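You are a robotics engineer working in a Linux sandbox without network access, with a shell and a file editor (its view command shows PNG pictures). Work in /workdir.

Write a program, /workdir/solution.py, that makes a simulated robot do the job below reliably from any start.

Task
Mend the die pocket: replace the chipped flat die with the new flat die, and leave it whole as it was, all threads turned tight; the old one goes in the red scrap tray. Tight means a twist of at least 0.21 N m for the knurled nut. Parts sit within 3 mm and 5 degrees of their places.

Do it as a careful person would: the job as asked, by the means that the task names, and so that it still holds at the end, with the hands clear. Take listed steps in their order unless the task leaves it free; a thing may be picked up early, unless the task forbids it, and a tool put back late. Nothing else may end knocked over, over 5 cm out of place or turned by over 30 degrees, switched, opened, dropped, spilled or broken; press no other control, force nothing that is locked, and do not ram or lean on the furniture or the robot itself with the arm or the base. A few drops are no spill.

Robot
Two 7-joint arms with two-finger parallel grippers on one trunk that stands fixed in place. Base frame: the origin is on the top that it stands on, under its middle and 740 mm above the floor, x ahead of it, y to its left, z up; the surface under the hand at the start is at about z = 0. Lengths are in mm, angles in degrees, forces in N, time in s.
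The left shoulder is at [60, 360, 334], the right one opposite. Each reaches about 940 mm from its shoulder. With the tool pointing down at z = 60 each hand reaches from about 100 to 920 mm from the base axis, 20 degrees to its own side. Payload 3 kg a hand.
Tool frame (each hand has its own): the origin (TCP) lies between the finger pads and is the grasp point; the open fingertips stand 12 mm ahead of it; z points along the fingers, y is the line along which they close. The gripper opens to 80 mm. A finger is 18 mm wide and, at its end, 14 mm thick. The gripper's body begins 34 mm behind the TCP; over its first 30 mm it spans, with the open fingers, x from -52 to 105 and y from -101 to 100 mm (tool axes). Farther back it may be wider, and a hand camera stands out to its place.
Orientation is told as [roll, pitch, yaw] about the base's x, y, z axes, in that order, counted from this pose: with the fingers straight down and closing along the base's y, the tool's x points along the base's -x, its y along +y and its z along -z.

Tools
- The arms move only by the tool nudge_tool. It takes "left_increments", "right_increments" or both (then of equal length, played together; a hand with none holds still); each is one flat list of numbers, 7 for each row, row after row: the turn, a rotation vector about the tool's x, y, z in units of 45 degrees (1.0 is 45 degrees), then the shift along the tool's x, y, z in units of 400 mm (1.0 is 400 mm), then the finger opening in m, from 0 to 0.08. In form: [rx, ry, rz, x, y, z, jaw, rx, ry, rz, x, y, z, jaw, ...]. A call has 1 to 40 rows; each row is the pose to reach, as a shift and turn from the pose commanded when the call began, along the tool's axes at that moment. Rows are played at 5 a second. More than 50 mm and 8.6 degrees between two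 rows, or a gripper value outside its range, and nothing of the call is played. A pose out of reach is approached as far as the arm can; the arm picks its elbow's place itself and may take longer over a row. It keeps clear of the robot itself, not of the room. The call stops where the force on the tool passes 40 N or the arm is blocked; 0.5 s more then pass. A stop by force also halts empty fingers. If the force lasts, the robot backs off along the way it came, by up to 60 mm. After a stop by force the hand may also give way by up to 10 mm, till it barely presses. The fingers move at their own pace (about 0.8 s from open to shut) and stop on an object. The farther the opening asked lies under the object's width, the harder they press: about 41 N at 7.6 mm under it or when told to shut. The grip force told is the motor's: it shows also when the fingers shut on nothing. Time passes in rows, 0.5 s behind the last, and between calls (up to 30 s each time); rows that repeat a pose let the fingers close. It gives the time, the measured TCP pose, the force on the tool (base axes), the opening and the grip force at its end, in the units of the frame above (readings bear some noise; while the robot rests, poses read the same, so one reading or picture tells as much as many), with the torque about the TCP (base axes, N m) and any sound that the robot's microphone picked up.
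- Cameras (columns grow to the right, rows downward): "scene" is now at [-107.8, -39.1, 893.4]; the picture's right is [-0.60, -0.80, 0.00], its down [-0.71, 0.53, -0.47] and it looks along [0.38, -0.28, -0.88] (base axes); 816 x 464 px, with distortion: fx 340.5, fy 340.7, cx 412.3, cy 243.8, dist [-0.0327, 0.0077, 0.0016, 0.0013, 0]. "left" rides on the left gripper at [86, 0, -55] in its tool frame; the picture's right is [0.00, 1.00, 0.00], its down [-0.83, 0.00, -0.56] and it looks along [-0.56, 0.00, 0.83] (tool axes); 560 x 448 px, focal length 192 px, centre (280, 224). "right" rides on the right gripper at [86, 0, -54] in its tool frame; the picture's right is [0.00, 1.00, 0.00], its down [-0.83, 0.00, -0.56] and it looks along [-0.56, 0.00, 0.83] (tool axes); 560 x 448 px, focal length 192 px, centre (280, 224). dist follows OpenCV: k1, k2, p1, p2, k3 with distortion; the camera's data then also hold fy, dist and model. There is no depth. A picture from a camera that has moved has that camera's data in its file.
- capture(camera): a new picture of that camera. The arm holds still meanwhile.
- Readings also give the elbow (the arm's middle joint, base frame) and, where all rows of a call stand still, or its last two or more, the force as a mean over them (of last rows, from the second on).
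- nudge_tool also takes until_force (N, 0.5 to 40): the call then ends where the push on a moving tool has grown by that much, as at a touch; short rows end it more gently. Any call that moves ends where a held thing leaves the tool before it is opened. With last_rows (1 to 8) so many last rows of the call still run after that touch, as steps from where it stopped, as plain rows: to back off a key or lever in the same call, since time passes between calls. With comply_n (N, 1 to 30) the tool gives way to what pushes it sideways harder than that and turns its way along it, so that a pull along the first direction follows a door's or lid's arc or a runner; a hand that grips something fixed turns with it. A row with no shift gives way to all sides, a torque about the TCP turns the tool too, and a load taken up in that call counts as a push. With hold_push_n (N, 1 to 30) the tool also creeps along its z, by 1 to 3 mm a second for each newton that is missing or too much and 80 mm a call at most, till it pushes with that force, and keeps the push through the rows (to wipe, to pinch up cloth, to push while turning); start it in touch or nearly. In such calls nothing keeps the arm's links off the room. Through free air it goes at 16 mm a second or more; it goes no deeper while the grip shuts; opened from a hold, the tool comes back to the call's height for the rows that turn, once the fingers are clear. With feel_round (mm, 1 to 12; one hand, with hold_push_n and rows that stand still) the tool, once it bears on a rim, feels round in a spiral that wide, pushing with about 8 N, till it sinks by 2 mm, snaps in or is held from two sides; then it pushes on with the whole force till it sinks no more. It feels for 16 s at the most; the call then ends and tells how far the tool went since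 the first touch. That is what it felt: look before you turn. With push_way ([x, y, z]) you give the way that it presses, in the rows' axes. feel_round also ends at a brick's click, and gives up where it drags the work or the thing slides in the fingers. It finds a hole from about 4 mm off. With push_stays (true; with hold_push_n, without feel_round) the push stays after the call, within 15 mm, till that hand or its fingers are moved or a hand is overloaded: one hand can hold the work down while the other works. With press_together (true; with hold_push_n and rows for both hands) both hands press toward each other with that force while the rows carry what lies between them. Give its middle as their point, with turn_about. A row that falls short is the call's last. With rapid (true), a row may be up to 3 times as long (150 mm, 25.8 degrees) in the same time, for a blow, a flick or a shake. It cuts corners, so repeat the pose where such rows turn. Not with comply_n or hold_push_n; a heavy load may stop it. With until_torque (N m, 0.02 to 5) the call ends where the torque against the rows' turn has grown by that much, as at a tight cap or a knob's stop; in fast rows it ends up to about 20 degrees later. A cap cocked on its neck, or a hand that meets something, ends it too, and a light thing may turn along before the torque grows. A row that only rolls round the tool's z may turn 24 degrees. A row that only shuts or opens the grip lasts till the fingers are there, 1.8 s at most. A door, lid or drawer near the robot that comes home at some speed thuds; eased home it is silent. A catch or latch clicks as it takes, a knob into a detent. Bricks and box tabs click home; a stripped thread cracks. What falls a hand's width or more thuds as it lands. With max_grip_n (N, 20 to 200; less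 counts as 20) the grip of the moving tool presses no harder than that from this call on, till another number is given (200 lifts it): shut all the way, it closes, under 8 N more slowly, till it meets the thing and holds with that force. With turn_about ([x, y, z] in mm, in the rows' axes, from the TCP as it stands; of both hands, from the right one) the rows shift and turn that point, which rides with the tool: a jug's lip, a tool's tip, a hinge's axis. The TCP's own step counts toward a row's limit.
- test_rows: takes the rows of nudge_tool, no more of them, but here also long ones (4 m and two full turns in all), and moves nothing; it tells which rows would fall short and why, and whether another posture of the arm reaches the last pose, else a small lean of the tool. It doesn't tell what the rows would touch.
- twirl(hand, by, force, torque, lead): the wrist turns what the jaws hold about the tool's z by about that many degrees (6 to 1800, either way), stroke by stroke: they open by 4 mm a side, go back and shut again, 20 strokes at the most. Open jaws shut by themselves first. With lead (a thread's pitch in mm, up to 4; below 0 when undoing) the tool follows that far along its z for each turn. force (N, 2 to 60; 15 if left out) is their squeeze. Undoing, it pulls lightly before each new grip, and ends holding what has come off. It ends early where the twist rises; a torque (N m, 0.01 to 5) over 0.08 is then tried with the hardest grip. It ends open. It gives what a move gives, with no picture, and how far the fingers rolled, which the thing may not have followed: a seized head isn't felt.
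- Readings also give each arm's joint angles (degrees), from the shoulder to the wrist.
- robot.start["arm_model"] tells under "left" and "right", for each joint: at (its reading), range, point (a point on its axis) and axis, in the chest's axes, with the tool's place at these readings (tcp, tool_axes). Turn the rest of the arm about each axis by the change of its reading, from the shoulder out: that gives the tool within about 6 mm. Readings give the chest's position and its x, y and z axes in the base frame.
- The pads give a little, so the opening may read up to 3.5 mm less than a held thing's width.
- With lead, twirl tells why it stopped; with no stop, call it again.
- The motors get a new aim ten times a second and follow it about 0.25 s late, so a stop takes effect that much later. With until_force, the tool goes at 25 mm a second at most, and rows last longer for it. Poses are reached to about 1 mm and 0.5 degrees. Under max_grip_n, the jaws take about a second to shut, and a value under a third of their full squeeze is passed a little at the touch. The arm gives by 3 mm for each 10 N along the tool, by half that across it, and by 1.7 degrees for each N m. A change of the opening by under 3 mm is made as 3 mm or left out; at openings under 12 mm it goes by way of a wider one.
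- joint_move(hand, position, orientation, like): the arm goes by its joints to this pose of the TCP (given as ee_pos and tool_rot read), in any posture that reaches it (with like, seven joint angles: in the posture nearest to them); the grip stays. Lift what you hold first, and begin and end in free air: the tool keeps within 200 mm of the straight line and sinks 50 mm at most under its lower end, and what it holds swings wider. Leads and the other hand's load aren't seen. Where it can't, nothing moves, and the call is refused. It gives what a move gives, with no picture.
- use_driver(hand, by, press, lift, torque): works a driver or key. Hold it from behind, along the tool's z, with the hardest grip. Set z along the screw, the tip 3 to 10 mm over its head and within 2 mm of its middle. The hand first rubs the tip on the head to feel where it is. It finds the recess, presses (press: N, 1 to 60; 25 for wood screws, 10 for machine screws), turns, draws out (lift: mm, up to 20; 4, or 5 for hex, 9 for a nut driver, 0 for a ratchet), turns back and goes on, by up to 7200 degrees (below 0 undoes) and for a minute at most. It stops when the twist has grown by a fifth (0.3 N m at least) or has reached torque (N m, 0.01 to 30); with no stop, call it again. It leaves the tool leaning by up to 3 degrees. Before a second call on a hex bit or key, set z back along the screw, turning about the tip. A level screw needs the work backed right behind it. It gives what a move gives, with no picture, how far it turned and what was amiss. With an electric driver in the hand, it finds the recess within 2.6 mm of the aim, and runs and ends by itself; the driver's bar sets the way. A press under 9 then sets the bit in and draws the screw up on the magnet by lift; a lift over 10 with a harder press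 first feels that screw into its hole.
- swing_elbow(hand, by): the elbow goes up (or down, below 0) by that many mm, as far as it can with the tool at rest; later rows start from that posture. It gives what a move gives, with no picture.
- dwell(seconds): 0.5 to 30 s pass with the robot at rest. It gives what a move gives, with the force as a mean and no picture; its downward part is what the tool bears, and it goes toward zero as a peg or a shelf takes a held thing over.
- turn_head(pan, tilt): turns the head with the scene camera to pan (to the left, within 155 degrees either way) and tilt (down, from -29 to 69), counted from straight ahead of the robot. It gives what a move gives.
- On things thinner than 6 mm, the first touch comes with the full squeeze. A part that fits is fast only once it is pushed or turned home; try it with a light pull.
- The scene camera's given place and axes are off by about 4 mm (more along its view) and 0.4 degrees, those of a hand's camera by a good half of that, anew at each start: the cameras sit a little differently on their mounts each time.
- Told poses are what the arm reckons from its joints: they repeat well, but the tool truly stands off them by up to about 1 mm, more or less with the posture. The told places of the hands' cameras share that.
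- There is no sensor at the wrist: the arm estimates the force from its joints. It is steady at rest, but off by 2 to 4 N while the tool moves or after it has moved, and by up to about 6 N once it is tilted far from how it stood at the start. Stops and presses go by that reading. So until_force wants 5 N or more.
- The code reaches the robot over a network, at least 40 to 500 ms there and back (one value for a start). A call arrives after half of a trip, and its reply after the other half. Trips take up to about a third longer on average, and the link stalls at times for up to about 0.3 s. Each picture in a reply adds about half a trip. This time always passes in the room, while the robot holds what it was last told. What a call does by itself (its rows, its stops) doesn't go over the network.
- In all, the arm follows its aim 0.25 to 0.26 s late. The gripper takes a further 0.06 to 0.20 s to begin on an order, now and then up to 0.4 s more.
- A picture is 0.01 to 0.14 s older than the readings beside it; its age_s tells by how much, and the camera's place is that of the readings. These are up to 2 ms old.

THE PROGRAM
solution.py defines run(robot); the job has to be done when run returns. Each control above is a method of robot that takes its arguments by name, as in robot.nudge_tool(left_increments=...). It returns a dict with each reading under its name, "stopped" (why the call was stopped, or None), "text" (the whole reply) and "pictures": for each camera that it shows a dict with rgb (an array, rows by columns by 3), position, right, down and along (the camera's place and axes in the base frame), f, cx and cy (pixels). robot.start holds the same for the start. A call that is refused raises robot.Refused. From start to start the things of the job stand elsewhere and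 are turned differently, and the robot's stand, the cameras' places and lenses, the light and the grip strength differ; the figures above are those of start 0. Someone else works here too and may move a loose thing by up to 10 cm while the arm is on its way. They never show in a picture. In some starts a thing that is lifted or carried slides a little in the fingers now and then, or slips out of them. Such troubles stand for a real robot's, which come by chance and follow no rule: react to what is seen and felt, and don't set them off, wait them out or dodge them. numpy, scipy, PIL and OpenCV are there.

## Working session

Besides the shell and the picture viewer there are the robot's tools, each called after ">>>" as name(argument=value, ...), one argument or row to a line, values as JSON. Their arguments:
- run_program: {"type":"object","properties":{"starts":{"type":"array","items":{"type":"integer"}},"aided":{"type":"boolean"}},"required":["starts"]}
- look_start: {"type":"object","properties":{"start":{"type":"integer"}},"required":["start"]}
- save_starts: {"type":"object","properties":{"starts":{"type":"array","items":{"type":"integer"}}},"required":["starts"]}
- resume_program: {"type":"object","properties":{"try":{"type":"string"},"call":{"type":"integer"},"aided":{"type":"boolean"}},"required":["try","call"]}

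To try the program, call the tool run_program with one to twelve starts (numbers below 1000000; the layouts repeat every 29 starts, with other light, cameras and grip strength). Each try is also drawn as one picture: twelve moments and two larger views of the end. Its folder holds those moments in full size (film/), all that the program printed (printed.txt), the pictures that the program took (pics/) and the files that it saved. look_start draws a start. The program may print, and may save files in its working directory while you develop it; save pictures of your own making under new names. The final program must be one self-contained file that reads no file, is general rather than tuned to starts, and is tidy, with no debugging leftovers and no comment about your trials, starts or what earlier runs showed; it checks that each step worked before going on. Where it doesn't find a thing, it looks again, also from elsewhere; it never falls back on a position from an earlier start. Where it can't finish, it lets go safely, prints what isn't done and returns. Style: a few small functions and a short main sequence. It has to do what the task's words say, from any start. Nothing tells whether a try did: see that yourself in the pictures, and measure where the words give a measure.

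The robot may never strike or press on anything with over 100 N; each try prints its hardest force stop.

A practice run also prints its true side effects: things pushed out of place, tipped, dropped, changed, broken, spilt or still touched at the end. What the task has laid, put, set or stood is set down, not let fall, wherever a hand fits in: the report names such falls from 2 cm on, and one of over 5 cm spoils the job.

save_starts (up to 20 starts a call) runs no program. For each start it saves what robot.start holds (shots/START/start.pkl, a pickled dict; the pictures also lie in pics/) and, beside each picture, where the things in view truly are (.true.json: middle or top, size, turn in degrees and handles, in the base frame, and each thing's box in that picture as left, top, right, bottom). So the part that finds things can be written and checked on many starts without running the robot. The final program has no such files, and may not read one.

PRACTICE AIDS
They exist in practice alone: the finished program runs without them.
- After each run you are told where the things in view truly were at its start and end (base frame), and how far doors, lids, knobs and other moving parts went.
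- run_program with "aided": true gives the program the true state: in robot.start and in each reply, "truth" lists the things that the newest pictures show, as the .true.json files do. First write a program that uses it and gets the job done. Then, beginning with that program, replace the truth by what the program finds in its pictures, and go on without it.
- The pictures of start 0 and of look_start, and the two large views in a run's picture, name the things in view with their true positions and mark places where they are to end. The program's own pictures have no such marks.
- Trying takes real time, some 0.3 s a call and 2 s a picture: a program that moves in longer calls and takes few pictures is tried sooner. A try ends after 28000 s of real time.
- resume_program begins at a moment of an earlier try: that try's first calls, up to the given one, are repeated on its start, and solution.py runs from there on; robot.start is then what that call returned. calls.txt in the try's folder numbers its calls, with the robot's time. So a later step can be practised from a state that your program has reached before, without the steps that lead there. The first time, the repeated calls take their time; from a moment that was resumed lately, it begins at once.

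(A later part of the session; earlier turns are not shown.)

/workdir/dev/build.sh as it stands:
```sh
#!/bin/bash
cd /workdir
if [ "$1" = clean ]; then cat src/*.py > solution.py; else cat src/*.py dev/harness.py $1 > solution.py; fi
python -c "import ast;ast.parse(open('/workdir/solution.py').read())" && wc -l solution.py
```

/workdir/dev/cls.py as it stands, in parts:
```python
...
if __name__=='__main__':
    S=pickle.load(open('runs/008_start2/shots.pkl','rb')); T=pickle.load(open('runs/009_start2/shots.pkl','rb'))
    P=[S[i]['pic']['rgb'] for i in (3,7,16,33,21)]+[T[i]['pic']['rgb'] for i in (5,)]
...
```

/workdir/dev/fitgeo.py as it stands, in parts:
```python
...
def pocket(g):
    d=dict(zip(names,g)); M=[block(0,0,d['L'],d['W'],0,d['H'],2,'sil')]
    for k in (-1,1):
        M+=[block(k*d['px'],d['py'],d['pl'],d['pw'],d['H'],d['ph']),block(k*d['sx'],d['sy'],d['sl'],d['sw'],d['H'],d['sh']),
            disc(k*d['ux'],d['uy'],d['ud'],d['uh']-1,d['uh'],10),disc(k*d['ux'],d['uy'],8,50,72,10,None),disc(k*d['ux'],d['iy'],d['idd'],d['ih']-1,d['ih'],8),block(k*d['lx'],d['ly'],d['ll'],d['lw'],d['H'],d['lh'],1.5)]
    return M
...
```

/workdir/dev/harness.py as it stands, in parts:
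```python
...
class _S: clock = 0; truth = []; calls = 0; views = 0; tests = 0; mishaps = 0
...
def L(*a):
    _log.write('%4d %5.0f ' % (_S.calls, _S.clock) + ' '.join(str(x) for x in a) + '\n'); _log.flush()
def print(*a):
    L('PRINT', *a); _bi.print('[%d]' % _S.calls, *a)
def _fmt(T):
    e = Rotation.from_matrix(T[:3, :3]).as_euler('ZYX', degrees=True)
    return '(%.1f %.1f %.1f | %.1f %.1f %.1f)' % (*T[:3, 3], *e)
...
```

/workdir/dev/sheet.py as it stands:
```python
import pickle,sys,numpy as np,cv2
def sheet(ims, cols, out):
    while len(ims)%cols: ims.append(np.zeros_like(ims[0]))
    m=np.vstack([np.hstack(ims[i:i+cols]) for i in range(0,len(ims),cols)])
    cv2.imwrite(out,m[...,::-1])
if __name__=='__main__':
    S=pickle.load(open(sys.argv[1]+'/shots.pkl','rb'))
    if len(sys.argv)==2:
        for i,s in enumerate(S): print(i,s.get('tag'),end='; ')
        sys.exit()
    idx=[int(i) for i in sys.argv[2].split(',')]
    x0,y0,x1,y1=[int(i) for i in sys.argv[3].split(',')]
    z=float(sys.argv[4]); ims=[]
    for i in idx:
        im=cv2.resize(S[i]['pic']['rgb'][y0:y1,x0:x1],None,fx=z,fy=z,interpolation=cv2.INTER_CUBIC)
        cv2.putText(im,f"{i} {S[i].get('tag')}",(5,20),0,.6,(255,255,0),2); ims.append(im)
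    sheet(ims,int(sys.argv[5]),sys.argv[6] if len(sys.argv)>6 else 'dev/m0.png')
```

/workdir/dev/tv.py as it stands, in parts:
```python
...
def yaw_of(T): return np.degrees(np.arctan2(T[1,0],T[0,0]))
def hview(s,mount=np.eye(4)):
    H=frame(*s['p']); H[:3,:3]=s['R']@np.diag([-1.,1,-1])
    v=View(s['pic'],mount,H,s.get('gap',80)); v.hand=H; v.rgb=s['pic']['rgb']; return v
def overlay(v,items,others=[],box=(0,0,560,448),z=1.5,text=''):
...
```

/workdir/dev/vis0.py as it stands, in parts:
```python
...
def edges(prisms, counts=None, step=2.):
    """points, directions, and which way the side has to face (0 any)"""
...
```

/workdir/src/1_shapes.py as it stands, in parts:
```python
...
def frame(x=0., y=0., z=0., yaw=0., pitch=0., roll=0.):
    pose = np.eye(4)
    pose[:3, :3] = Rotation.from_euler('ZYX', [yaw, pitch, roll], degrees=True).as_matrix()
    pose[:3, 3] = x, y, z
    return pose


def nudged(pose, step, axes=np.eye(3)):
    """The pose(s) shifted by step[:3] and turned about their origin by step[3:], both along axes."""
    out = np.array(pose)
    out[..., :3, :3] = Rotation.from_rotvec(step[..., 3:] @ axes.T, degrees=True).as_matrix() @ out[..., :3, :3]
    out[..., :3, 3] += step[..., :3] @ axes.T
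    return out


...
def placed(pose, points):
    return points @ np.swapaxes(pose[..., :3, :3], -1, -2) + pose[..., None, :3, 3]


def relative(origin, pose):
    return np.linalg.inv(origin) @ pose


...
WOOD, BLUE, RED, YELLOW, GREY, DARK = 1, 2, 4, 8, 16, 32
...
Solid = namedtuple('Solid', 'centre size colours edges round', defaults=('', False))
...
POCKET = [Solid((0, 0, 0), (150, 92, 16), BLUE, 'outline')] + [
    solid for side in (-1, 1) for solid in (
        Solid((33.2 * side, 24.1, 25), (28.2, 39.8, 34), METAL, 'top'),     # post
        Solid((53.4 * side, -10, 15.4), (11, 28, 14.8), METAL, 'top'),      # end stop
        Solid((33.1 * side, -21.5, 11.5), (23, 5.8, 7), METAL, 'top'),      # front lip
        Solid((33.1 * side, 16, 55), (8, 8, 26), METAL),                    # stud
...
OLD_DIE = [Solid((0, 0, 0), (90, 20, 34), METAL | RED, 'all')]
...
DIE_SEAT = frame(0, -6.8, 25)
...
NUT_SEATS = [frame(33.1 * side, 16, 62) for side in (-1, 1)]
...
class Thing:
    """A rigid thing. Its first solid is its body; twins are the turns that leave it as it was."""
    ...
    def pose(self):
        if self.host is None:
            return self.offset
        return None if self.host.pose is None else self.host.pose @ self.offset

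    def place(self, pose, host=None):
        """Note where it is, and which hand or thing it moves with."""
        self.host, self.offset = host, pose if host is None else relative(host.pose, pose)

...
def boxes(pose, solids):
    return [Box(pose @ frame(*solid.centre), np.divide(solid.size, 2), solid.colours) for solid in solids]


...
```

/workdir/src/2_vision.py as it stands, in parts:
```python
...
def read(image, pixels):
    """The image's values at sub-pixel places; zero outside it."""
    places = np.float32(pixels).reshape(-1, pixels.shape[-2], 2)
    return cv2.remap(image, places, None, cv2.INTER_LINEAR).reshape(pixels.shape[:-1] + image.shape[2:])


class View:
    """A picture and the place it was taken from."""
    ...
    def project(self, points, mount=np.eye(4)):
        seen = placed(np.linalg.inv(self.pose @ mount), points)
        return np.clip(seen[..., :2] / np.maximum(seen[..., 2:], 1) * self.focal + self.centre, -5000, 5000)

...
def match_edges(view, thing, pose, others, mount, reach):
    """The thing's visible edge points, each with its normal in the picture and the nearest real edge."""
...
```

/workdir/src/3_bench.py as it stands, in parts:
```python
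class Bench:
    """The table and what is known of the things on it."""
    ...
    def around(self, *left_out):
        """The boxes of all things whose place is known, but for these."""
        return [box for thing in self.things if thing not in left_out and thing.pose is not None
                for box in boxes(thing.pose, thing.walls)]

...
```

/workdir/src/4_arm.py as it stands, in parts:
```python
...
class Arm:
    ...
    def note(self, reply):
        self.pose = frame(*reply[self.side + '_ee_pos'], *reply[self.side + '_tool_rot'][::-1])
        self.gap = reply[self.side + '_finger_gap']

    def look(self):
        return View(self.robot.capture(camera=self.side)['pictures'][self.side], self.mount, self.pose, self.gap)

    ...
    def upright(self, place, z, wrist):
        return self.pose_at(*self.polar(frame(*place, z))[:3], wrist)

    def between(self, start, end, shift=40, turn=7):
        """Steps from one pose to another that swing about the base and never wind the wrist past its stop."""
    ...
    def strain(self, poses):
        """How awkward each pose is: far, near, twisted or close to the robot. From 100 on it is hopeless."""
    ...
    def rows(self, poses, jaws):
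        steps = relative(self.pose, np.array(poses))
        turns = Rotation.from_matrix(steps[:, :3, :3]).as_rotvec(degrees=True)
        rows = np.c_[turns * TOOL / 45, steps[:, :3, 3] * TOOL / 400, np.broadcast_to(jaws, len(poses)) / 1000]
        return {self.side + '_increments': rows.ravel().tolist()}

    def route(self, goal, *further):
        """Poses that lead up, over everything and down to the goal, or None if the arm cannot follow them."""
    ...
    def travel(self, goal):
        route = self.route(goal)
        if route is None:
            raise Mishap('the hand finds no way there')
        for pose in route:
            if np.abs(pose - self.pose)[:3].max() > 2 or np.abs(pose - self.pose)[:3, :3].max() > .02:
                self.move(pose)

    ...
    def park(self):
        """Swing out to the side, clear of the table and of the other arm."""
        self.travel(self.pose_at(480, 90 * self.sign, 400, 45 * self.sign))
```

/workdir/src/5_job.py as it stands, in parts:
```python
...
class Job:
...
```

```bash
cd /workdir && cat >> dev/tv.py <<'E'
def load_views(run):
    out={}
    with open(f'{run}/views.pkl','rb') as f:
        while True:
            try: d=pickle.load(f)
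            except EOFError: break
            d['run']=run; out[d['n']]=d
    return out
def rview(d,mount=None):
    pic=dict(d['pic']); fs=sorted(glob.glob(f"{d['run']}/pics/*_left.png")+glob.glob(f"{d['run']}/pics/*_right.png"))
    fs=sorted([f for f in fs if not os.path.basename(f).startswith('000')],key=lambda f:int(os.path.basename(f).split('_')[0]))
    pic['rgb']=cv2.imread(fs[d['n']-1])[...,::-1].copy()
    v=View(pic,d['mount'] if mount is None else mount,d['hand'],d['gap']); v.hand=d['hand']; v.rgb=pic['rgb']; return v
def rbench(d):
    B=Bench()
    for th,T in zip(B.things,d['things']): th.host=None; th.offset=T
    B.new_die.mark=d['mark']; B.ends=d['ends']
    return B
E
cat > dev/a.py <<'E'
exec(open('/workdir/dev/tv.py').read())
from scipy.optimize import least_squares
D=load_views('runs/016_start2'); print(D[1]['pic'])
B=rbench(D[9]); ims=[]
for n in (1,2,9,10):
    v=rview(D[n],D[9]['mount']); ims.append(overlay(v,[(B.pocket,B.pocket.pose)]+[(t,t.pose) for t in B.nuts+B.clamps],B.around(B.pocket)if 0 else [],box=(130,80,430,360),z=2.6))
sheet(ims,2,'dev/m0.png')
E
python dev/a.py; ls runs/016_start2/pics | head -12; sed -n 60,66p runs/016_start2/calls.txt | cut -c1-200
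```

```text
{'position': array([252.9, -66.9, 181.1]), 'right': array([ 0.73,  0.68, -0.  ]), 'down': array([ 0.56, -0.61,  0.56]), 'along': array([ 0.38, -0.41, -0.83]), 'f': 192.5, 'cx': 280.0, 'cy': 224.0, 'age_s': 0.045, 'rgb': None}
000_left.json
000_left.png
000_right.json
000_right.png
000_scene.json
000_scene.png
012_scene.json
012_scene.png
020_right.json
020_right.png
025_right.json
025_right.png
60 65.9 s nudge_tool
61 66.7 s nudge_tool
62 68.1 s nudge_tool
63 68.2 s capture
64 69.0 s nudge_tool
65 71.3 s nudge_tool
66 71.4 s capture
```

View /workdir/dev/m0.png

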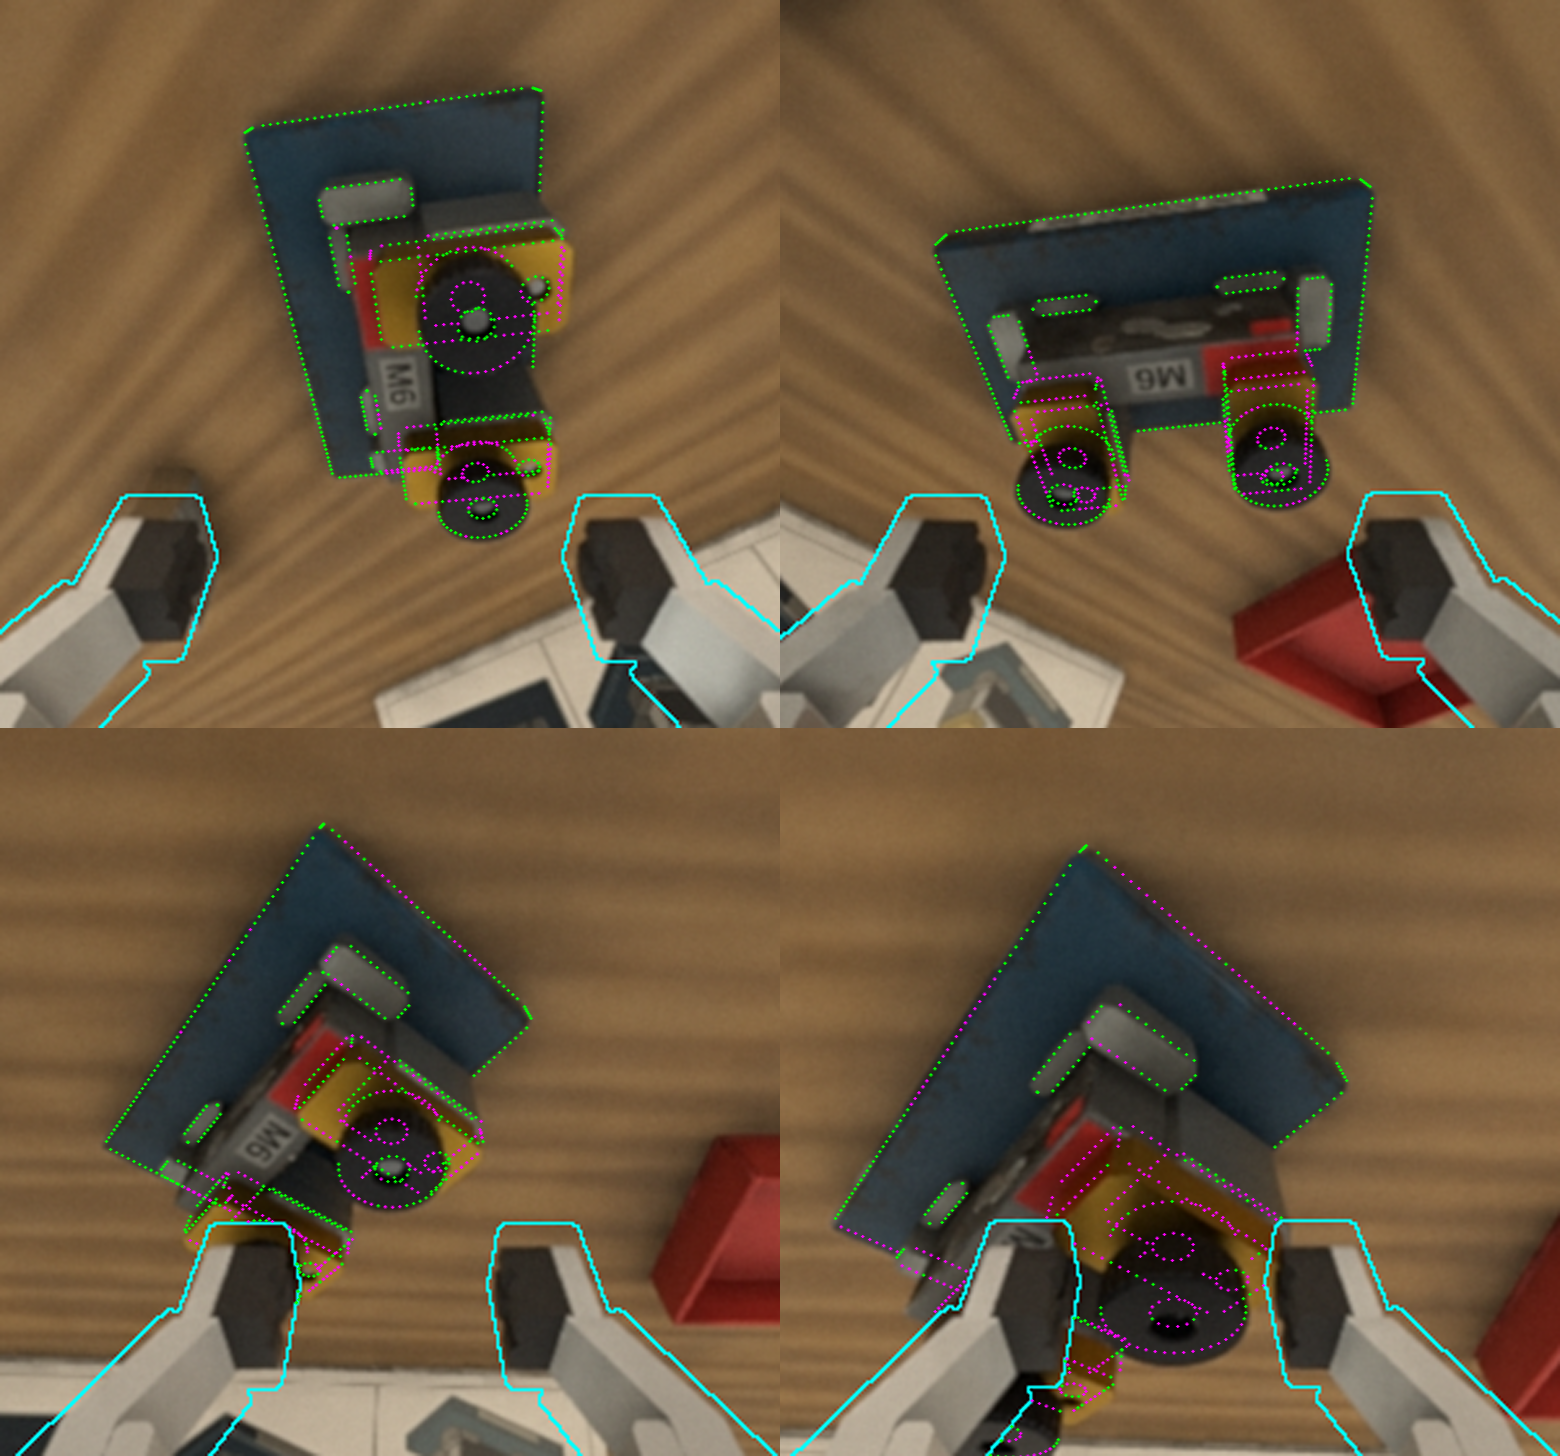

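```bash
cd /workdir && cat > dev/fitgeo2.py <<'E'
exec(open('/workdir/dev/tv.py').read())
from scipy.optimize import least_squares
def joint(views,items,P0,prior,iters=(5,3,2,1.5,1.5),show=True):
    """items(P) -> list of (list of solids, pose); views have .cam key"""
    keys=list(P0); x=np.zeros(len(keys)); sg=np.array([prior.get(k,prior.get(k.split('.')[0],1.)) for k in keys])
    def par(x): return {k:P0[k]+v for k,v in zip(keys,x*sg)}
    def cam(P,v): return nudged(np.eye(4),np.array([P[v.cam+'.'+a] for a in ('x','y','z','rx','ry','rz')]))
    for v in views: v.f0=getattr(v,'f0',v.focal)
    for reach in iters:
        P=par(x); M=[]
        for vi,v in enumerate(views):
            v.focal=v.f0*(1+P[v.cam+'.f']); its=items(P,v)
            for ii,(solids,T) in enumerate(its):
                th=Thing('',solids); others=[b for jj,(s2,T2) in enumerate(its) if jj!=ii for b in boxes(T2,s2)]
                pts,n,f,w=match_edges(v,th,T,others,cam(P,v),reach)
                if not len(pts): continue
                own=np.array([th.owners[np.abs(th.edges[:,0]-p).sum(1).argmin()] for p in pts])
                c=np.array([s.centre for s in solids],float)[own]; h=np.array([s.size for s in solids],float)[own]
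                M.append((vi,ii,own,(pts-c)/h,n,f,w))
        def res(x):
            P=par(x); out=[]; cache={}
            for vi,ii,own,u,n,f,w in M:
                v=views[vi]; v.focal=v.f0*(1+P[v.cam+'.f'])
                if vi not in cache: cache[vi]=(items(P,v),cam(P,v))
                (solids,T),C=cache[vi][0][ii],cache[vi][1]
                p=np.array([s.centre for s in solids],float)[own]+u*np.array([s.size for s in solids],float)[own]
                out.append(((v.project(placed(T,p),C)-f)*n).sum(1)*np.sqrt(w))
            return np.concatenate(out+[x*.3])
        r=least_squares(res,x,loss='cauchy',f_scale=reach/4,max_nfev=6); x=r.x
    P=par(x)
    for v in views: v.focal=v.f0*(1+P[v.cam+'.f'])
    if show: print('med %.3f'%np.median(abs(r.fun[r.fun!=0])),' '.join('%s=%.2f'%(k,v*(100 if k.endswith('.f') else 1)) for k,v in P.items()))
    return P,cam
def camP(c,fs=1e-6): return {c+'.'+a:0. for a in ('x','y','z','rx','ry','rz','f')},{c+'.x':3,c+'.y':3,c+'.z':5,c+'.rx':.4,c+'.ry':.4,c+'.rz':.4,c+'.f':fs}
if __name__=='__main__':
    S=pickle.load(open('runs/003_start2/shots.pkl','rb')); D=load_views('runs/016_start2')
    V3=[hview(s) for s in S]; V16=[rview(D[n],np.eye(4)) for n in (1,2,3,4,9,10,12,13)]
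    print([(v.hand[:3,3].round().tolist(),round(yaw_of(v.hand))) for v in V3])
    print(np.array([np.r_[relative(v.hand,v.pose)[:3,3],Rotation.from_matrix(relative(v.hand,v.pose)[:3,:3]).as_euler('ZYX',degrees=True)] for v in V16]))
    for v in V3+V16: v.cam='r'
    G=dict(px=318.5,py=-126.,pz=8.,yaw=-40.,cy=17.,cl=50.,cw=26.,nd=28.,nh=16.,nz=62.,hole=8.,ny=16.,nx=33.1)
    def items(P,v):
        T=frame(P['px'],P['py'],P['pz'],P['yaw'])
        out=[(POCKET,T),([OLD_DIE[0]._replace(edges='')]+[Solid((0,0,0),(4,4,4),0,'all')],T@DIE_SEAT)]
        for s in (-1,1):
            out.append(([Solid((0,0,0),(P['cl'],P['cw'],12),YELLOW,'all')],T@frame(33.1*s,P['cy'],48,90)))
            out.append(([Solid((0,0,0),(P['nd'],P['nd'],P['nh']),DARK,'outline',True)],T@frame(P['nx']*s,P['ny'],P['nz'])))
        return out
    for name,V,fs in (('all',V3+V16,1e-6),('all f',V3+V16,.02),('4',V16[:4],1e-6),('4 f',V16[:4],.02)):
        P0,pr=camP('r',fs); P0.update(G); pr.update(px=3,py=3,pz=1); print(name); joint(V,items,P0,pr)
E
time python dev/fitgeo2.py
```

```text
[([318.0, -126.0, 250.0], 50), ([318.0, -126.0, 100.0], 50), ([319.0, -126.0, 100.0], 95), ([318.0, -126.0, 99.0], 140), ([318.0, -126.0, 101.0], -175), ([318.0, -126.0, 99.0], -130), ([318.0, -126.0, 100.0], -85), ([318.0, -126.0, 100.0], -56), ([334.0, -183.0, 116.0], -121), ([334.0, -183.0, 116.0], -121), ([334.0, -183.0, 116.0], -121)]
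[[-84.71   0.73  54.81  90.11  -0.06 145.85]
 [-84.72  -0.36  55.1   89.96   0.01 145.82]
 [-86.16  -0.52  54.9   90.02   0.03 145.78]
 [-86.4    0.42  54.55  89.98  -0.06 145.78]
 [-84.51  -0.02  54.6   90.11  -0.06 145.75]
 [-84.7    0.21  55.15  90.11  -0.01 145.76]
 [-84.39   0.39  54.75  90.08   0.04 145.78]
 [-84.69   0.25  54.8   90.1   -0.04 145.73]]
all
med 0.424 r.x=0.16 r.y=-27.25 r.z=33.87 r.rx=0.07 r.ry=-0.16 r.rz=0.15 r.f=-0.00 px=319.41 py=-126.49 pz=-39.88 yaw=-40.16 cy=17.79 cl=50.29 cw=23.62 nd=26.79 nh=16.70 nz=63.39 hole=8.00 ny=16.43 nx=33.15
all f
med 0.395 r.x=-0.10 r.y=-17.87 r.z=23.68 r.rx=0.00 r.ry=-0.08 r.rz=0.12 r.f=-2.69 px=319.37 py=-126.62 pz=-22.48 yaw=-40.18 cy=17.48 cl=50.09 cw=24.15 nd=26.77 nh=15.27 nz=63.49 hole=8.00 ny=16.55 nx=33.10
4
med 0.279 r.x=-0.58 r.y=8.27 r.z=-17.90 r.rx=0.31 r.ry=0.02 r.rz=0.16 r.f=-0.00 px=319.44 py=-126.53 pz=21.65 yaw=-40.17 cy=18.28 cl=50.81 cw=24.16 nd=27.99 nh=16.33 nz=63.29 hole=8.00 ny=16.26 nx=33.33
4 f
med 0.266 r.x=-0.35 r.y=0.90 r.z=-1.84 r.rx=0.40 r.ry=-0.06 r.rz=0.31 r.f=-2.85 px=319.39 py=-126.55 pz=8.32 yaw=-40.41 cy=18.12 cl=50.64 cw=24.02 nd=27.45 nh=15.92 nz=63.57 hole=8.00 ny=16.08 nx=33.14
real	0m27.834s
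user	0m30.832s
sys	0m0.456s
```

```bash
cd /workdir && python - <<'E'
s=open('dev/fitgeo2.py').read()
a=s.index("    print([(v.hand")
b=s.index("    for v in V3+V16: v.cam='r'")
s=s[:a]+"    NOM=frame(-85.5,0,54.8,90,0,145.8)\n    if len(sys.argv)>1:\n        for v in V3+V16: v.pose=v.hand@NOM\n"+s[b:]
s=s.replace("pz=1)","pz=1e-4)").replace("V3+V16,1e-6","V3+V16[:6],1e-6").replace("V3+V16,.02","V3+V16[:6],.02")
open('dev/fitgeo2.py','w').write(s)
E
python dev/fitgeo2.py > dev/o1.txt & python dev/fitgeo2.py 1; wait; echo; cat dev/o1.txt
python - <<'E'
exec(open('/workdir/dev/tv.py').read())
for run in ('003_start2','008_start2'):
    S=pickle.load(open(f'runs/{run}/shots.pkl','rb'))
    for s in (S[:8] if '003' in run else S[23:30]):
        v=hview(s); print(run,round(yaw_of(v.hand)),relative(v.hand,v.pose)[:3,3], v.pose[:3,3]-(v.hand@frame(-85.5,0,54.8))[:3,3], s['pic']['f'])
E
```

```text
all
med 0.406 r.x=0.09 r.y=0.24 r.z=-6.01 r.rx=0.20 r.ry=-0.11 r.rz=0.28 r.f=-0.00 px=318.14 py=-126.59 pz=8.00 yaw=-40.41 cy=18.40 cl=51.07 cw=23.10 nd=27.08 nh=16.46 nz=63.65 hole=8.00 ny=16.21 nx=33.23
all f
med 0.392 r.x=0.14 r.y=-0.04 r.z=-2.34 r.rx=0.15 r.ry=-0.14 r.rz=0.30 r.f=-2.29 px=318.13 py=-126.72 pz=8.00 yaw=-40.45 cy=18.36 cl=51.14 cw=24.03 nd=27.02 nh=16.53 nz=63.19 hole=8.00 ny=16.34 nx=33.09
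4
med 0.252 r.x=-0.88 r.y=0.34 r.z=-6.59 r.rx=0.21 r.ry=0.17 r.rz=-0.01 r.f=-0.00 px=318.43 py=-126.63 pz=8.00 yaw=-40.00 cy=18.30 cl=50.83 cw=24.05 nd=27.82 nh=16.33 nz=63.34 hole=8.00 ny=16.23 nx=33.39
4 f
med 0.250 r.x=-0.75 r.y=0.60 r.z=-1.10 r.rx=0.36 r.ry=0.13 r.rz=0.09 r.f=-3.17 px=318.38 py=-126.66 pz=8.00 yaw=-40.14 cy=18.16 cl=50.53 cw=24.12 nd=27.48 nh=15.98 nz=63.48 hole=8.00 ny=16.04 nx=33.17

all
med 0.420 r.x=0.03 r.y=-0.01 r.z=-5.88 r.rx=0.14 r.ry=-0.12 r.rz=0.21 r.f=-0.00 px=319.40 py=-126.44 pz=8.00 yaw=-40.25 cy=17.79 cl=50.28 cw=23.24 nd=27.07 nh=16.20 nz=63.63 hole=8.00 ny=16.24 nx=33.23
all f
med 0.415 r.x=-0.03 r.y=-0.60 r.z=-1.27 r.rx=0.04 r.ry=-0.11 r.rz=0.15 r.f=-2.87 px=319.37 py=-126.59 pz=8.00 yaw=-40.24 cy=17.38 cl=50.06 cw=24.35 nd=26.76 nh=16.36 nz=63.02 hole=8.00 ny=16.45 nx=33.09
4
med 0.274 r.x=-0.68 r.y=0.69 r.z=-6.55 r.rx=0.32 r.ry=0.05 r.rz=0.11 r.f=-0.00 px=319.43 py=-126.49 pz=8.00 yaw=-40.13 cy=18.27 cl=50.77 cw=24.14 nd=27.93 nh=16.57 nz=63.28 hole=8.00 ny=16.24 nx=33.36
4 f
med 0.260 r.x=-0.27 r.y=0.59 r.z=-2.10 r.rx=0.36 r.ry=-0.10 r.rz=0.40 r.f=-2.57 px=319.39 py=-126.55 pz=8.00 yaw=-40.53 cy=18.09 cl=50.48 cw=24.13 nd=27.52 nh=15.69 nz=63.70 hole=8.00 ny=16.07 nx=33.20
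003_start2 50 [-84.98  -0.93  54.91] [ 1.05 -0.19  0.1 ] 192.5
003_start2 50 [-84.56  -0.97  54.65] [ 1.35  0.09 -0.15] 192.5
003_start2 95 [-85.46  -1.07  54.74] [ 1.07  0.14 -0.05] 192.5
003_start2 140 [-86.49  -1.13  55.  ] [1.49 0.21 0.2 ] 192.5
003_start2 -175 [-86.99  -0.07  54.7 ] [ 1.47  0.21 -0.1 ] 192.5
003_start2 -130 [-86.83   1.19  54.9 ] [1.76 0.25 0.1 ] 192.5
003_start2 -85 [-85.61   1.32  55.05] [1.31 0.23 0.25] 192.5
003_start2 -56 [-84.74   0.85  54.85] [ 1.13 -0.15  0.05] 192.5
008_start2 140 [-86.09  -0.59  54.45] [ 0.83  0.07 -0.35] 192.5
008_start2 -174 [-86.62   0.4   54.7 ] [ 1.15 -0.29 -0.1 ] 192.5
008_start2 -130 [-85.92   0.89  54.7 ] [ 0.95 -0.25 -0.1 ] 192.5
008_start2 -85 [-85.2    1.18  54.55] [ 1.2  -0.2  -0.25] 192.5
008_start2 -40 [-84.73  -0.1   54.54] [ 0.52 -0.57 -0.25] 192.5
008_start2 5 [-84.57   0.05  54.6 ] [ 0.92  0.13 -0.2 ] 192.5
008_start2 50 [-85.34  -0.95  54.85] [ 0.83 -0.49  0.05] 192.5
```

```bash
cd /workdir && python - <<'E'
s=open('src/4_arm.py').read()
s=s.replace('''        turns = Rotation.from_matrix(steps[:, :3, :3]).as_rotvec(degrees=True)
''','''        turns = Rotation.from_matrix(steps[:, :3, :3]).as_rotvec(degrees=True)
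        for before, turn in zip(turns, turns[1:]):      # keep counting past half a turn
            axis = turn / (np.linalg.norm(turn) + 1e-9)
            turn += 360 * axis * np.round((before - turn) @ axis / 360)
''')
open('src/4_arm.py','w').write(s)
E
cat > dev/p_cal.py <<'E'
def _probe(robot):
    job = Job(robot); b = job.bench
    for arm in job.arms: arm.park()
    robot.turn_head(pan=0, tilt=66); robot.capture(camera='scene')
    t = [t for t in _S.truth if t['name'] == 'die pocket'][0]
    P = frame(*t['centre'][:2], 8, t['yaw']); b.pocket.place(P)
    for arm in job.arms:
        if arm.strain(arm.upright(P[:2, 3], 100, 0)) > 60: continue
        arm.travel(arm.upright(P[:2, 3], 230, -135))
        C = arm.pose.copy()
        def go(goal):
            nonlocal C
            poses = arm.between(C, goal); M = arm.pose; arm.pose = C
            r = robot.nudge_tool(**arm.rows(poses, 80)); arm.note(r); C = goal
            L('DR', arm.side, _fmt(relative(frame(*C[:3, 3]), arm.pose) @ frame(yaw=-yaw_of(C))), r['stopped'])
        for z, ws in ((230, (-135, -45)), (160, (45, 135)), (125, (135, 45, -45, -135)), (96, (-135, -90, -45, 0, 45, 90, 135))):
            for w in ws:
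                go(arm.upright(P[:2, 3], z, w)); arm.look()
        for k in (0, 1):
            n = (P @ NUT_SEATS[k])[:2, 3]
            for w in (100, 10, -80)[::1 - 2 * k]:
                go(arm.upright(n, 100, w)); go(arm.upright(n, 82, w)); arm.look(); go(arm.upright(n, 100, w))
        for d in ((1, 0), (0, 1), (-1, 0), (0, -1), (.5, 0), (0, 0)):
            go(frame(*d) @ C)
        arm.park()
_run = _probe
E
dev/build.sh dev/p_cal.py
```

```text
1095 solution.py
```

>>> run_program(
  starts=[2,31,60,3],
  aided=true,
)

```text
start 2: the program ran to its end; ended at 197 s after 150 calls; force stops 0; side effects: none; picture: runs/017_start2/film.png
truly, at the start (base frame, mm): die pocket middle [318.0, -126.0, 37.0], turned -40.0 degrees; flat die middle [320.0, -303.0, 17.0], turned 129.0 degrees; die clamp middle [304.0, -92.0, 56.0], turned -40.0 degrees; die clamp middle [355.0, -134.0, 56.0], turned -40.0 degrees; knurled nut middle [303.0, -93.0, 70.0], turned -40.0 degrees; knurled nut middle [354.0, -135.0, 70.0], turned -40.0 degrees; chipped flat die middle [315.0, -131.0, 33.0], turned -40.0 degrees; red scrap tray top [400.0, 130.0, 4.0], turned -90.0 degrees; leaflet middle [631.0, -172.0, 133.0], turned -94.0 degrees; scrap tray middle [400.0, 130.0, 15.0], turned -90.0 degrees; job card middle [660.0, 320.0, 0.0], turned -103.0 degrees
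truly, at the end (base frame, mm): die pocket middle [318.0, -126.0, 37.0], turned -40.0 degrees; flat die middle [320.0, -303.0, 17.0], turned 129.0 degrees; die clamp middle [304.0, -92.0, 56.0], turned -40.0 degrees; die clamp middle [355.0, -134.0, 56.0], turned -40.0 degrees; knurled nut middle [303.0, -93.0, 70.0], turned -40.0 degrees; knurled nut middle [354.0, -135.0, 70.0], turned -40.0 degrees; chipped flat die middle [315.0, -131.0, 33.0], turned -40.0 degrees; red scrap tray top [400.0, 130.0, 4.0], turned -90.0 degrees
calls 150 views 42 tests 6 clock 197 wall 83 cpu 4

start 31: the program ran to its end; ended at 199 s after 150 calls; force stops 0; side effects: none; picture: runs/017_start31/film.png
truly, at the start (base frame, mm): die pocket middle [318.0, -126.0, 37.0], turned -40.0 degrees; flat die middle [319.0, -303.0, 17.0], turned 129.0 degrees; die clamp middle [304.0, -92.0, 56.0], turned -40.0 degrees; die clamp middle [355.0, -134.0, 56.0], turned -40.0 degrees; knurled nut middle [303.0, -93.0, 70.0], turned -40.0 degrees; knurled nut middle [354.0, -135.0, 70.0], turned -40.0 degrees; chipped flat die middle [315.0, -131.0, 33.0], turned -40.0 degrees; red scrap tray top [400.0, 130.0, 4.0], turned -90.0 degrees; leaflet middle [631.0, -172.0, 133.0], turned -94.0 degrees; job card middle [660.0, 320.0, 0.0], turned -103.0 degrees; scrap tray middle [400.0, 130.0, 15.0], turned -90.0 degrees
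truly, at the end (base frame, mm): die pocket middle [318.0, -126.0, 37.0], turned -40.0 degrees; flat die middle [319.0, -303.0, 17.0], turned 129.0 degrees; die clamp middle [304.0, -92.0, 56.0], turned -40.0 degrees; die clamp middle [355.0, -134.0, 56.0], turned -40.0 degrees; knurled nut middle [303.0, -93.0, 70.0], turned -40.0 degrees; knurled nut middle [354.0, -135.0, 70.0], turned -40.0 degrees; chipped flat die middle [315.0, -131.0, 33.0], turned -40.0 degrees; red scrap tray top [400.0, 130.0, 4.0], turned -90.0 degrees
calls 150 views 42 tests 6 clock 199 wall 84 cpu 4

start 60: the program ran to its end; ended at 222 s after 149 calls; force stops 0; side effects: none; picture: runs/017_start60/film.png
truly, at the start (base frame, mm): die pocket middle [318.0, -126.0, 37.0], turned -40.0 degrees; flat die middle [320.0, -303.0, 17.0], turned 129.0 degrees; die clamp middle [304.0, -92.0, 56.0], turned -40.0 degrees; die clamp middle [355.0, -134.0, 56.0], turned -40.0 degrees; knurled nut middle [303.0, -93.0, 70.0], turned -40.0 degrees; knurled nut middle [354.0, -135.0, 70.0], turned -40.0 degrees; chipped flat die middle [315.0, -131.0, 33.0], turned -40.0 degrees; red scrap tray top [400.0, 130.0, 4.0], turned -90.0 degrees; leaflet middle [631.0, -172.0, 133.0], turned -94.0 degrees; job card middle [660.0, 320.0, 0.0], turned -103.0 degrees; scrap tray middle [400.0, 130.0, 15.0], turned -90.0 degrees
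truly, at the end (base frame, mm): die pocket middle [318.0, -126.0, 37.0], turned -40.0 degrees; flat die middle [320.0, -303.0, 17.0], turned 129.0 degrees; die clamp middle [304.0, -92.0, 56.0], turned -40.0 degrees; die clamp middle [355.0, -134.0, 56.0], turned -40.0 degrees; knurled nut middle [303.0, -93.0, 70.0], turned -40.0 degrees; knurled nut middle [354.0, -135.0, 70.0], turned -40.0 degrees; chipped flat die middle [315.0, -131.0, 33.0], turned -40.0 degrees; red scrap tray top [400.0, 130.0, 4.0], turned -90.0 degrees
calls 149 views 42 tests 6 clock 222 wall 89 cpu 4

start 3: the program ran to its end; ended at 258 s after 148 calls; force stops 0; side effects: none; picture: runs/017_start3/film.png
truly, at the start (base frame, mm): die pocket middle [356.0, -151.0, 37.0], turned -38.0 degrees; flat die middle [150.0, -94.0, 17.0], turned 87.0 degrees; die clamp middle [340.0, -117.0, 56.0], turned -38.0 degrees; die clamp middle [392.0, -158.0, 56.0], turned -38.0 degrees; knurled nut middle [340.0, -118.0, 70.0], turned -38.0 degrees; knurled nut middle [392.0, -159.0, 70.0], turned -38.0 degrees; chipped flat die middle [352.0, -156.0, 33.0], turned -38.0 degrees; red scrap tray top [350.0, 130.0, 4.0], turned -90.0 degrees; leaflet middle [561.0, -67.0, 133.0], turned -91.0 degrees; scrap tray middle [350.0, 130.0, 15.0], turned -90.0 degrees; job card middle [610.0, 320.0, 0.0], turned -103.0 degrees; leaflet middle [891.0, -120.0, 133.0], turned 90.0 degrees
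truly, at the end (base frame, mm): die pocket middle [356.0, -151.0, 37.0], turned -38.0 degrees; flat die middle [150.0, -94.0, 17.0], turned 87.0 degrees; die clamp middle [340.0, -117.0, 56.0], turned -38.0 degrees; die clamp middle [392.0, -158.0, 56.0], turned -38.0 degrees; knurled nut middle [340.0, -118.0, 70.0], turned -38.0 degrees; knurled nut middle [392.0, -159.0, 70.0], turned -38.0 degrees; chipped flat die middle [352.0, -156.0, 33.0], turned -38.0 degrees; red scrap tray top [350.0, 130.0, 4.0], turned -90.0 degrees
calls 148 views 42 tests 6 clock 258 wall 96 cpu 4
```

```bash
cd /workdir && grep DR runs/017_start2/log.txt | cut -c12- | sed 's/ None//; s/DR //' | paste - - - | column -t -s $'\t' | head -30; grep DR runs/017_start3/log.txt | cut -c12- | sed 's/ None//; s/DR //' | head -39| paste - - - | column -t -s $'\t'
cat > dev/a.py <<'E'
exec(open('/workdir/dev/tv.py').read())
for k in (2,31,60,3):
    D=load_views(f'runs/017_start{k}')
    for r in (range(1,22),range(22,43)):
        V=[rview(D[n],np.eye(4)) for n in r]
        d=np.array([v.pose[:3,3]-(v.hand@frame(-85.5,0,54.8))[:3,3] for v in V]); e=np.array([Rotation.from_matrix(relative(v.hand,v.pose)[:3,:3]).as_euler('ZYX',degrees=True) for v in V])
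        h=np.array([relative(v.hand,v.pose)[:3,3] for v in V])
        print(k,V[0].focal,V[0].centre,d.mean(0),d.std(0),h.mean(0),h.std(0),e.mean(0),e.std(0))
E
python dev/a.py
```

```text
2 192.5 [279.5 223.5] [ 0.87 -0.26 -0.15] [0.2  0.22 0.25] [-85.59   0.18  54.65] [0.69 0.62 0.25] [ 90.05   0.   145.79] [0.08 0.05 0.04]
2 192.5 [279.5 223.5] [1.23 0.04 0.02] [0.16 0.21 0.2 ] [-85.63  -0.14  54.82] [0.96 0.79 0.2 ] [ 90.07  -0.   145.77] [0.06 0.03 0.05]
31 192.5 [279.5 223.5] [-0.42  0.83 -0.12] [0.19 0.18 0.16] [-85.68  -0.04  54.68] [0.67 0.68 0.16] [ 90.01  -0.01 145.78] [0.06 0.05 0.04]
31 192.5 [279.5 223.5] [-0.8   0.6   0.03] [0.24 0.22 0.17] [-85.58   0.06  54.84] [0.7  0.78 0.17] [ 90.05  -0.   145.79] [0.07 0.04 0.04]
60 192.5 [279.5 223.5] [-0.35  0.98 -0.16] [0.28 0.27 0.23] [-85.78   0.02  54.64] [0.7  0.81 0.23] [ 89.93  -0.01 145.81] [0.11 0.07 0.07]
60 192.5 [279.5 223.5] [-0.88  0.63  0.02] [0.28 0.18 0.23] [-85.53   0.14  54.82] [0.81 0.78 0.23] [ 89.94  -0.   145.78] [0.1  0.06 0.06]
3 192.5 [279.5 223.5] [-0.84 -0.04 -0.24] [0.41 0.25 0.26] [-85.6   -0.08  54.56] [0.73 0.63 0.26] [ 90.02   0.   145.79] [0.13 0.05 0.05]
3 192.5 [279.5 223.5] [-0.84 -0.79 -0.02] [0.2  0.28 0.24] [-85.75   0.21  54.78] [0.79 0.86 0.24] [ 90.02  -0.01 145.77] [0.13 0.07 0.06]bash: column: command not found
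bash: column: command not found
```

```bash
cd /workdir && grep DR runs/017_start2/log.txt | cut -c12- | sed 's/ None//; s/DR //; s/left //' | head -39 | paste - - - ; echo; grep DR runs/017_start3/log.txt | cut -c12- | sed 's/ None//; s/DR //; s/left //' | head -39| paste - - - 
cat > dev/a.py <<'E'
__name__='x'
exec(open('/workdir/dev/fitgeo2.py').read())
NOM=frame(-85.6,0,54.7,90,0,145.8)
def items(P,v):
    T=frame(P['px'],P['py'],P['pz'],P['yaw'])
    out=[(POCKET,T),([OLD_DIE[0]._replace(edges='')]+[Solid((0,0,0),(4,4,4),0,'all')],T@DIE_SEAT)]
    for s in (-1,1):
        out.append(([Solid((0,0,0),(P['cl'],P['cw'],12),YELLOW,'outline')],T@frame(33.1*s,P['cy'],48,90)))
        out.append(([Solid((0,0,0),(P['nd'],P['nd'],P['nh']),DARK,'outline',True)],T@frame(P['nx']*s,P['ny'],P['nz'])))
    return out
for k in map(int,sys.argv[1:]):
    D=load_views(f'runs/017_start{k}'); T=D[1]['things'][0]
    for r in (range(1,22),range(22,43)):
        V=[rview(D[n],np.eye(4)) for n in r]
        for v in V: v.pose=v.hand@NOM; v.cam='r'
        V=V[:1]+V[2:9]+V[10:21:2]
        G=dict(px=T[0,3],py=T[1,3],pz=8.,yaw=yaw_of(T),cy=17.,cl=50.,cw=26.,nd=28.,nh=16.,nz=62.,ny=16.,nx=33.1)
        P0,pr=camP('r',.02); P0.update(G); pr.update(px=3,py=3,pz=1e-4); print(k,end=' '); joint(V,items,P0,pr,iters=(7,5,3,2,1.5))
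E
python dev/a.py 2 31 > dev/o1.txt & python dev/a.py 60 3; wait; cat dev/o1.txt
```

```text
(-0.2 0.5 0.2 | 0.0 0.3 -0.1)	(-0.9 0.6 -0.3 | 0.1 0.3 0.1)	(-0.8 0.4 -0.6 | 0.1 0.1 0.3)
(-0.6 0.2 -0.1 | 0.1 0.1 -0.2)	(-0.5 0.4 0.0 | -0.1 0.2 -0.2)	(-0.8 0.5 -0.5 | -0.3 0.0 0.1)
(-1.0 0.4 -0.5 | -0.2 -0.0 0.1)	(-1.0 0.2 -0.4 | -0.4 0.2 -0.1)	(-0.7 0.3 0.1 | -0.2 0.3 -0.1)
(-0.6 -0.0 0.0 | 0.2 0.4 0.1)	(-0.7 0.2 0.3 | -0.1 0.4 -0.2)	(-0.7 0.7 0.0 | 0.1 0.1 -0.1)
(-0.8 0.5 -0.1 | 0.2 0.3 -0.1)	(-0.4 0.4 -0.2 | -0.1 0.4 0.1)	(-1.0 0.4 0.0 | 0.2 0.3 0.2)
(-0.7 -0.2 -0.2 | -0.0 0.1 0.1)	(-1.0 0.9 -0.1 | 0.2 0.1 0.1)	(-1.2 0.5 -0.2 | 0.2 0.1 0.1)
(-1.0 0.3 -0.3 | -0.4 0.2 0.0)	(-0.4 -0.2 0.1 | -0.1 0.2 -0.1)	(-1.2 0.6 -0.4 | -0.2 0.2 -0.1)
(-1.2 0.3 -0.5 | -0.3 0.0 -0.1)	(-0.8 0.5 -0.4 | -0.0 0.1 -0.1)	(-1.3 0.7 -0.4 | -0.0 0.0 -0.1)
(-0.7 0.1 0.1 | -0.2 0.2 0.2)	(-1.1 0.3 -1.0 | -0.1 0.1 0.0)	(-1.5 0.5 -0.9 | -0.2 0.1 0.0)
(-1.3 0.4 -0.4 | 0.1 0.2 -0.2)	(-0.3 -0.1 -0.4 | -0.1 0.2 -0.2)	(-0.8 0.5 -1.0 | -0.1 0.2 -0.2)
(-1.2 0.8 -0.8 | -0.1 0.4 -0.1)	(-1.0 0.7 -0.5 | -0.1 0.4 -0.2)	(-1.0 0.3 -0.7 | -0.2 0.4 -0.1)
(-0.8 0.3 -0.4 | -0.1 0.4 -0.1)	(-0.7 0.2 -0.4 | -0.1 0.4 -0.1)	(-1.0 0.1 -0.5 | -0.1 0.4 -0.1)
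(-0.9 0.0 -0.7 | -0.1 0.4 -0.1)	(-1.4 0.1 -0.8 | -0.1 0.4 -0.1)	(-1.4 0.1 -0.8 | -0.1 0.4 -0.1)

(0.1 -0.6 -0.8 | 0.2 0.1 0.3)	(-0.0 0.0 -0.9 | 0.2 0.1 0.2)	(-0.1 -0.3 -0.6 | -0.1 0.2 0.1)
(-0.6 -0.1 -0.1 | -0.1 -0.2 0.0)	(-0.1 0.5 0.0 | -0.2 -0.2 0.1)	(0.3 0.0 -0.4 | 0.0 -0.3 0.2)
(-0.8 -0.1 -0.3 | -0.3 -0.2 0.2)	(-1.0 0.0 -0.5 | -0.3 0.0 0.0)	(-0.0 -0.4 0.4 | -0.1 0.0 0.0)
(-0.0 0.2 -0.6 | 0.2 0.0 0.0)	(0.1 -0.2 -0.5 | 0.2 0.2 -0.1)	(0.2 0.6 -0.2 | 0.2 0.2 0.1)
(-0.5 -0.1 -0.5 | 0.1 0.2 0.3)	(-0.2 0.0 -0.7 | 0.1 -0.3 0.2)	(-0.2 -0.2 0.1 | 0.2 -0.1 0.2)
(0.5 0.3 0.1 | -0.1 -0.2 0.3)	(0.2 0.5 0.0 | 0.1 -0.2 0.3)	(-0.1 -0.2 -0.2 | 0.1 -0.2 0.3)
(-0.1 0.0 0.1 | -0.0 -0.2 0.3)	(-0.1 0.0 -0.3 | 0.2 -0.2 0.3)	(-0.3 0.4 -0.5 | 0.2 -0.2 0.3)
(0.3 0.6 -0.2 | -0.2 0.0 0.0)	(0.2 0.2 -0.2 | -0.0 0.1 0.0)	(-0.4 0.4 -0.2 | -0.1 0.1 0.0)
(-0.1 0.4 -0.7 | -0.0 0.2 0.3)	(-0.2 -0.4 0.0 | -0.0 0.1 0.1)	(0.4 0.2 -1.1 | -0.0 0.1 0.2)
(0.1 0.4 -0.6 | 0.1 0.2 0.1)	(0.2 0.4 -0.5 | -0.1 0.2 0.2)	(-0.1 0.6 -0.2 | -0.1 0.2 0.1)
(0.3 0.1 0.0 | -0.0 -0.0 0.1)	(-0.4 -0.2 -0.3 | -0.0 -0.0 0.1)	(-0.0 -0.0 -0.2 | 0.1 -0.1 0.1)
(0.1 -0.3 -0.4 | -0.0 -0.0 0.1)	(-0.1 -0.0 -0.7 | 0.1 -0.0 0.1)	(0.1 -0.2 -0.5 | 0.1 -0.0 0.1)
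(-0.0 -0.5 -0.6 | 0.1 -0.0 0.1)	(-0.5 -0.1 -0.6 | 0.1 -0.0 0.1)	(-0.5 -0.1 -0.6 | 0.1 -0.0 0.1)
60 med 0.354 r.x=0.82 r.y=-2.09 r.z=-4.20 r.rx=-0.23 r.ry=-0.34 r.rz=0.50 r.f=-1.20 px=318.77 py=-125.96 pz=8.00 yaw=-40.35 cy=17.58 cl=50.38 cw=25.52 nd=28.15 nh=10.43 nz=65.39 ny=16.35 nx=33.52
60 med 0.361 r.x=-2.13 r.y=0.05 r.z=0.53 r.rx=-0.04 r.ry=-0.08 r.rz=0.10 r.f=-1.74 px=317.72 py=-126.64 pz=8.00 yaw=-40.14 cy=17.16 cl=50.00 cw=24.06 nd=27.82 nh=10.00 nz=66.21 ny=16.25 nx=33.32
3 med 0.407 r.x=0.52 r.y=-0.23 r.z=-0.65 r.rx=-0.60 r.ry=-0.62 r.rz=0.73 r.f=-1.87 px=354.65 py=-151.58 pz=8.00 yaw=-38.94 cy=17.50 cl=50.13 cw=25.04 nd=28.14 nh=10.25 nz=65.34 ny=16.41 nx=33.38
3 med 0.319 r.x=0.29 r.y=0.21 r.z=-1.61 r.rx=-0.20 r.ry=-0.20 r.rz=0.08 r.f=-1.17 px=355.49 py=-151.21 pz=8.00 yaw=-38.07 cy=17.47 cl=50.12 cw=24.55 nd=28.02 nh=10.07 nz=65.74 ny=16.36 nx=33.40
2 med 0.374 r.x=1.82 r.y=0.53 r.z=4.21 r.rx=-0.14 r.ry=-0.11 r.rz=0.02 r.f=-1.75 px=318.61 py=-126.03 pz=8.00 yaw=-40.06 cy=17.28 cl=49.75 cw=25.05 nd=27.99 nh=10.05 nz=65.69 ny=16.29 nx=33.35
2 med 0.341 r.x=-0.30 r.y=-0.48 r.z=-3.06 r.rx=0.03 r.ry=0.00 r.rz=0.10 r.f=-1.96 px=318.14 py=-126.78 pz=8.00 yaw=-40.25 cy=17.38 cl=50.02 cw=24.19 nd=27.69 nh=10.17 nz=65.79 ny=16.37 nx=33.41
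31 med 0.326 r.x=-1.85 r.y=-2.25 r.z=0.82 r.rx=-0.38 r.ry=-0.00 r.rz=0.02 r.f=-1.16 px=318.52 py=-126.31 pz=8.00 yaw=-39.91 cy=17.38 cl=49.36 cw=23.66 nd=26.84 nh=15.97 nz=63.48 ny=16.23 nx=33.29
31 med 0.309 r.x=0.09 r.y=1.99 r.z=-1.19 r.rx=0.01 r.ry=-0.20 r.rz=0.29 r.f=-1.19 px=318.21 py=-126.48 pz=8.00 yaw=-40.33 cy=17.31 cl=49.89 cw=23.94 nd=27.80 nh=10.16 nz=65.77 ny=16.39 nx=33.46
```

```bash
cd /workdir && cat > dev/a.py <<'E'
exec(open('/workdir/dev/tv.py').read())
ims=[]
for run,i,name in (('007_start2',7,'knurled nut'),('007_start2',8,'knurled nut'),('007_start2',9,'knurled nut'),('007_start2',10,'knurled nut'),('009_start2',17,'knurled nut'),('009_start2',16,'knurled nut'),('010_start2',18,'knurled nut'),('010_start2',21,'knurled nut'),('008_start2',7,'die clamp'),('008_start2',8,'die clamp'),('008_start2',4,'die clamp'),('008_start2',12,'die clamp')):
    s=pickle.load(open(f'runs/{run}/shots.pkl','rb'))[i]; v=hview(s)
    ts=[t for t in s['truth'] if t['name']==name]
    if not ts: continue
    t=min(ts,key=lambda t:np.linalg.norm(t['centre']-v.hand[:3,3])); u=v.project(np.array([t['centre']],float))[0].round().astype(int)
    r=55; big=cv2.copyMakeBorder(v.rgb,r,r,r,r,cv2.BORDER_CONSTANT)
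    im=cv2.resize(big[u[1]:u[1]+2*r,u[0]:u[0]+2*r],None,fx=3.6,fy=3.6,interpolation=cv2.INTER_CUBIC)
    im=np.uint8(255*(im/255)**.6)
    cv2.putText(im,f"{run[:3]}/{i} z{t['centre'][2]} t{t['tilt']}",(5,18),0,.55,(255,255,0),2); ims.append(im)
sheet(ims,4,'dev/m0.png')
E
python dev/a.py
```

```text
(no output)
```

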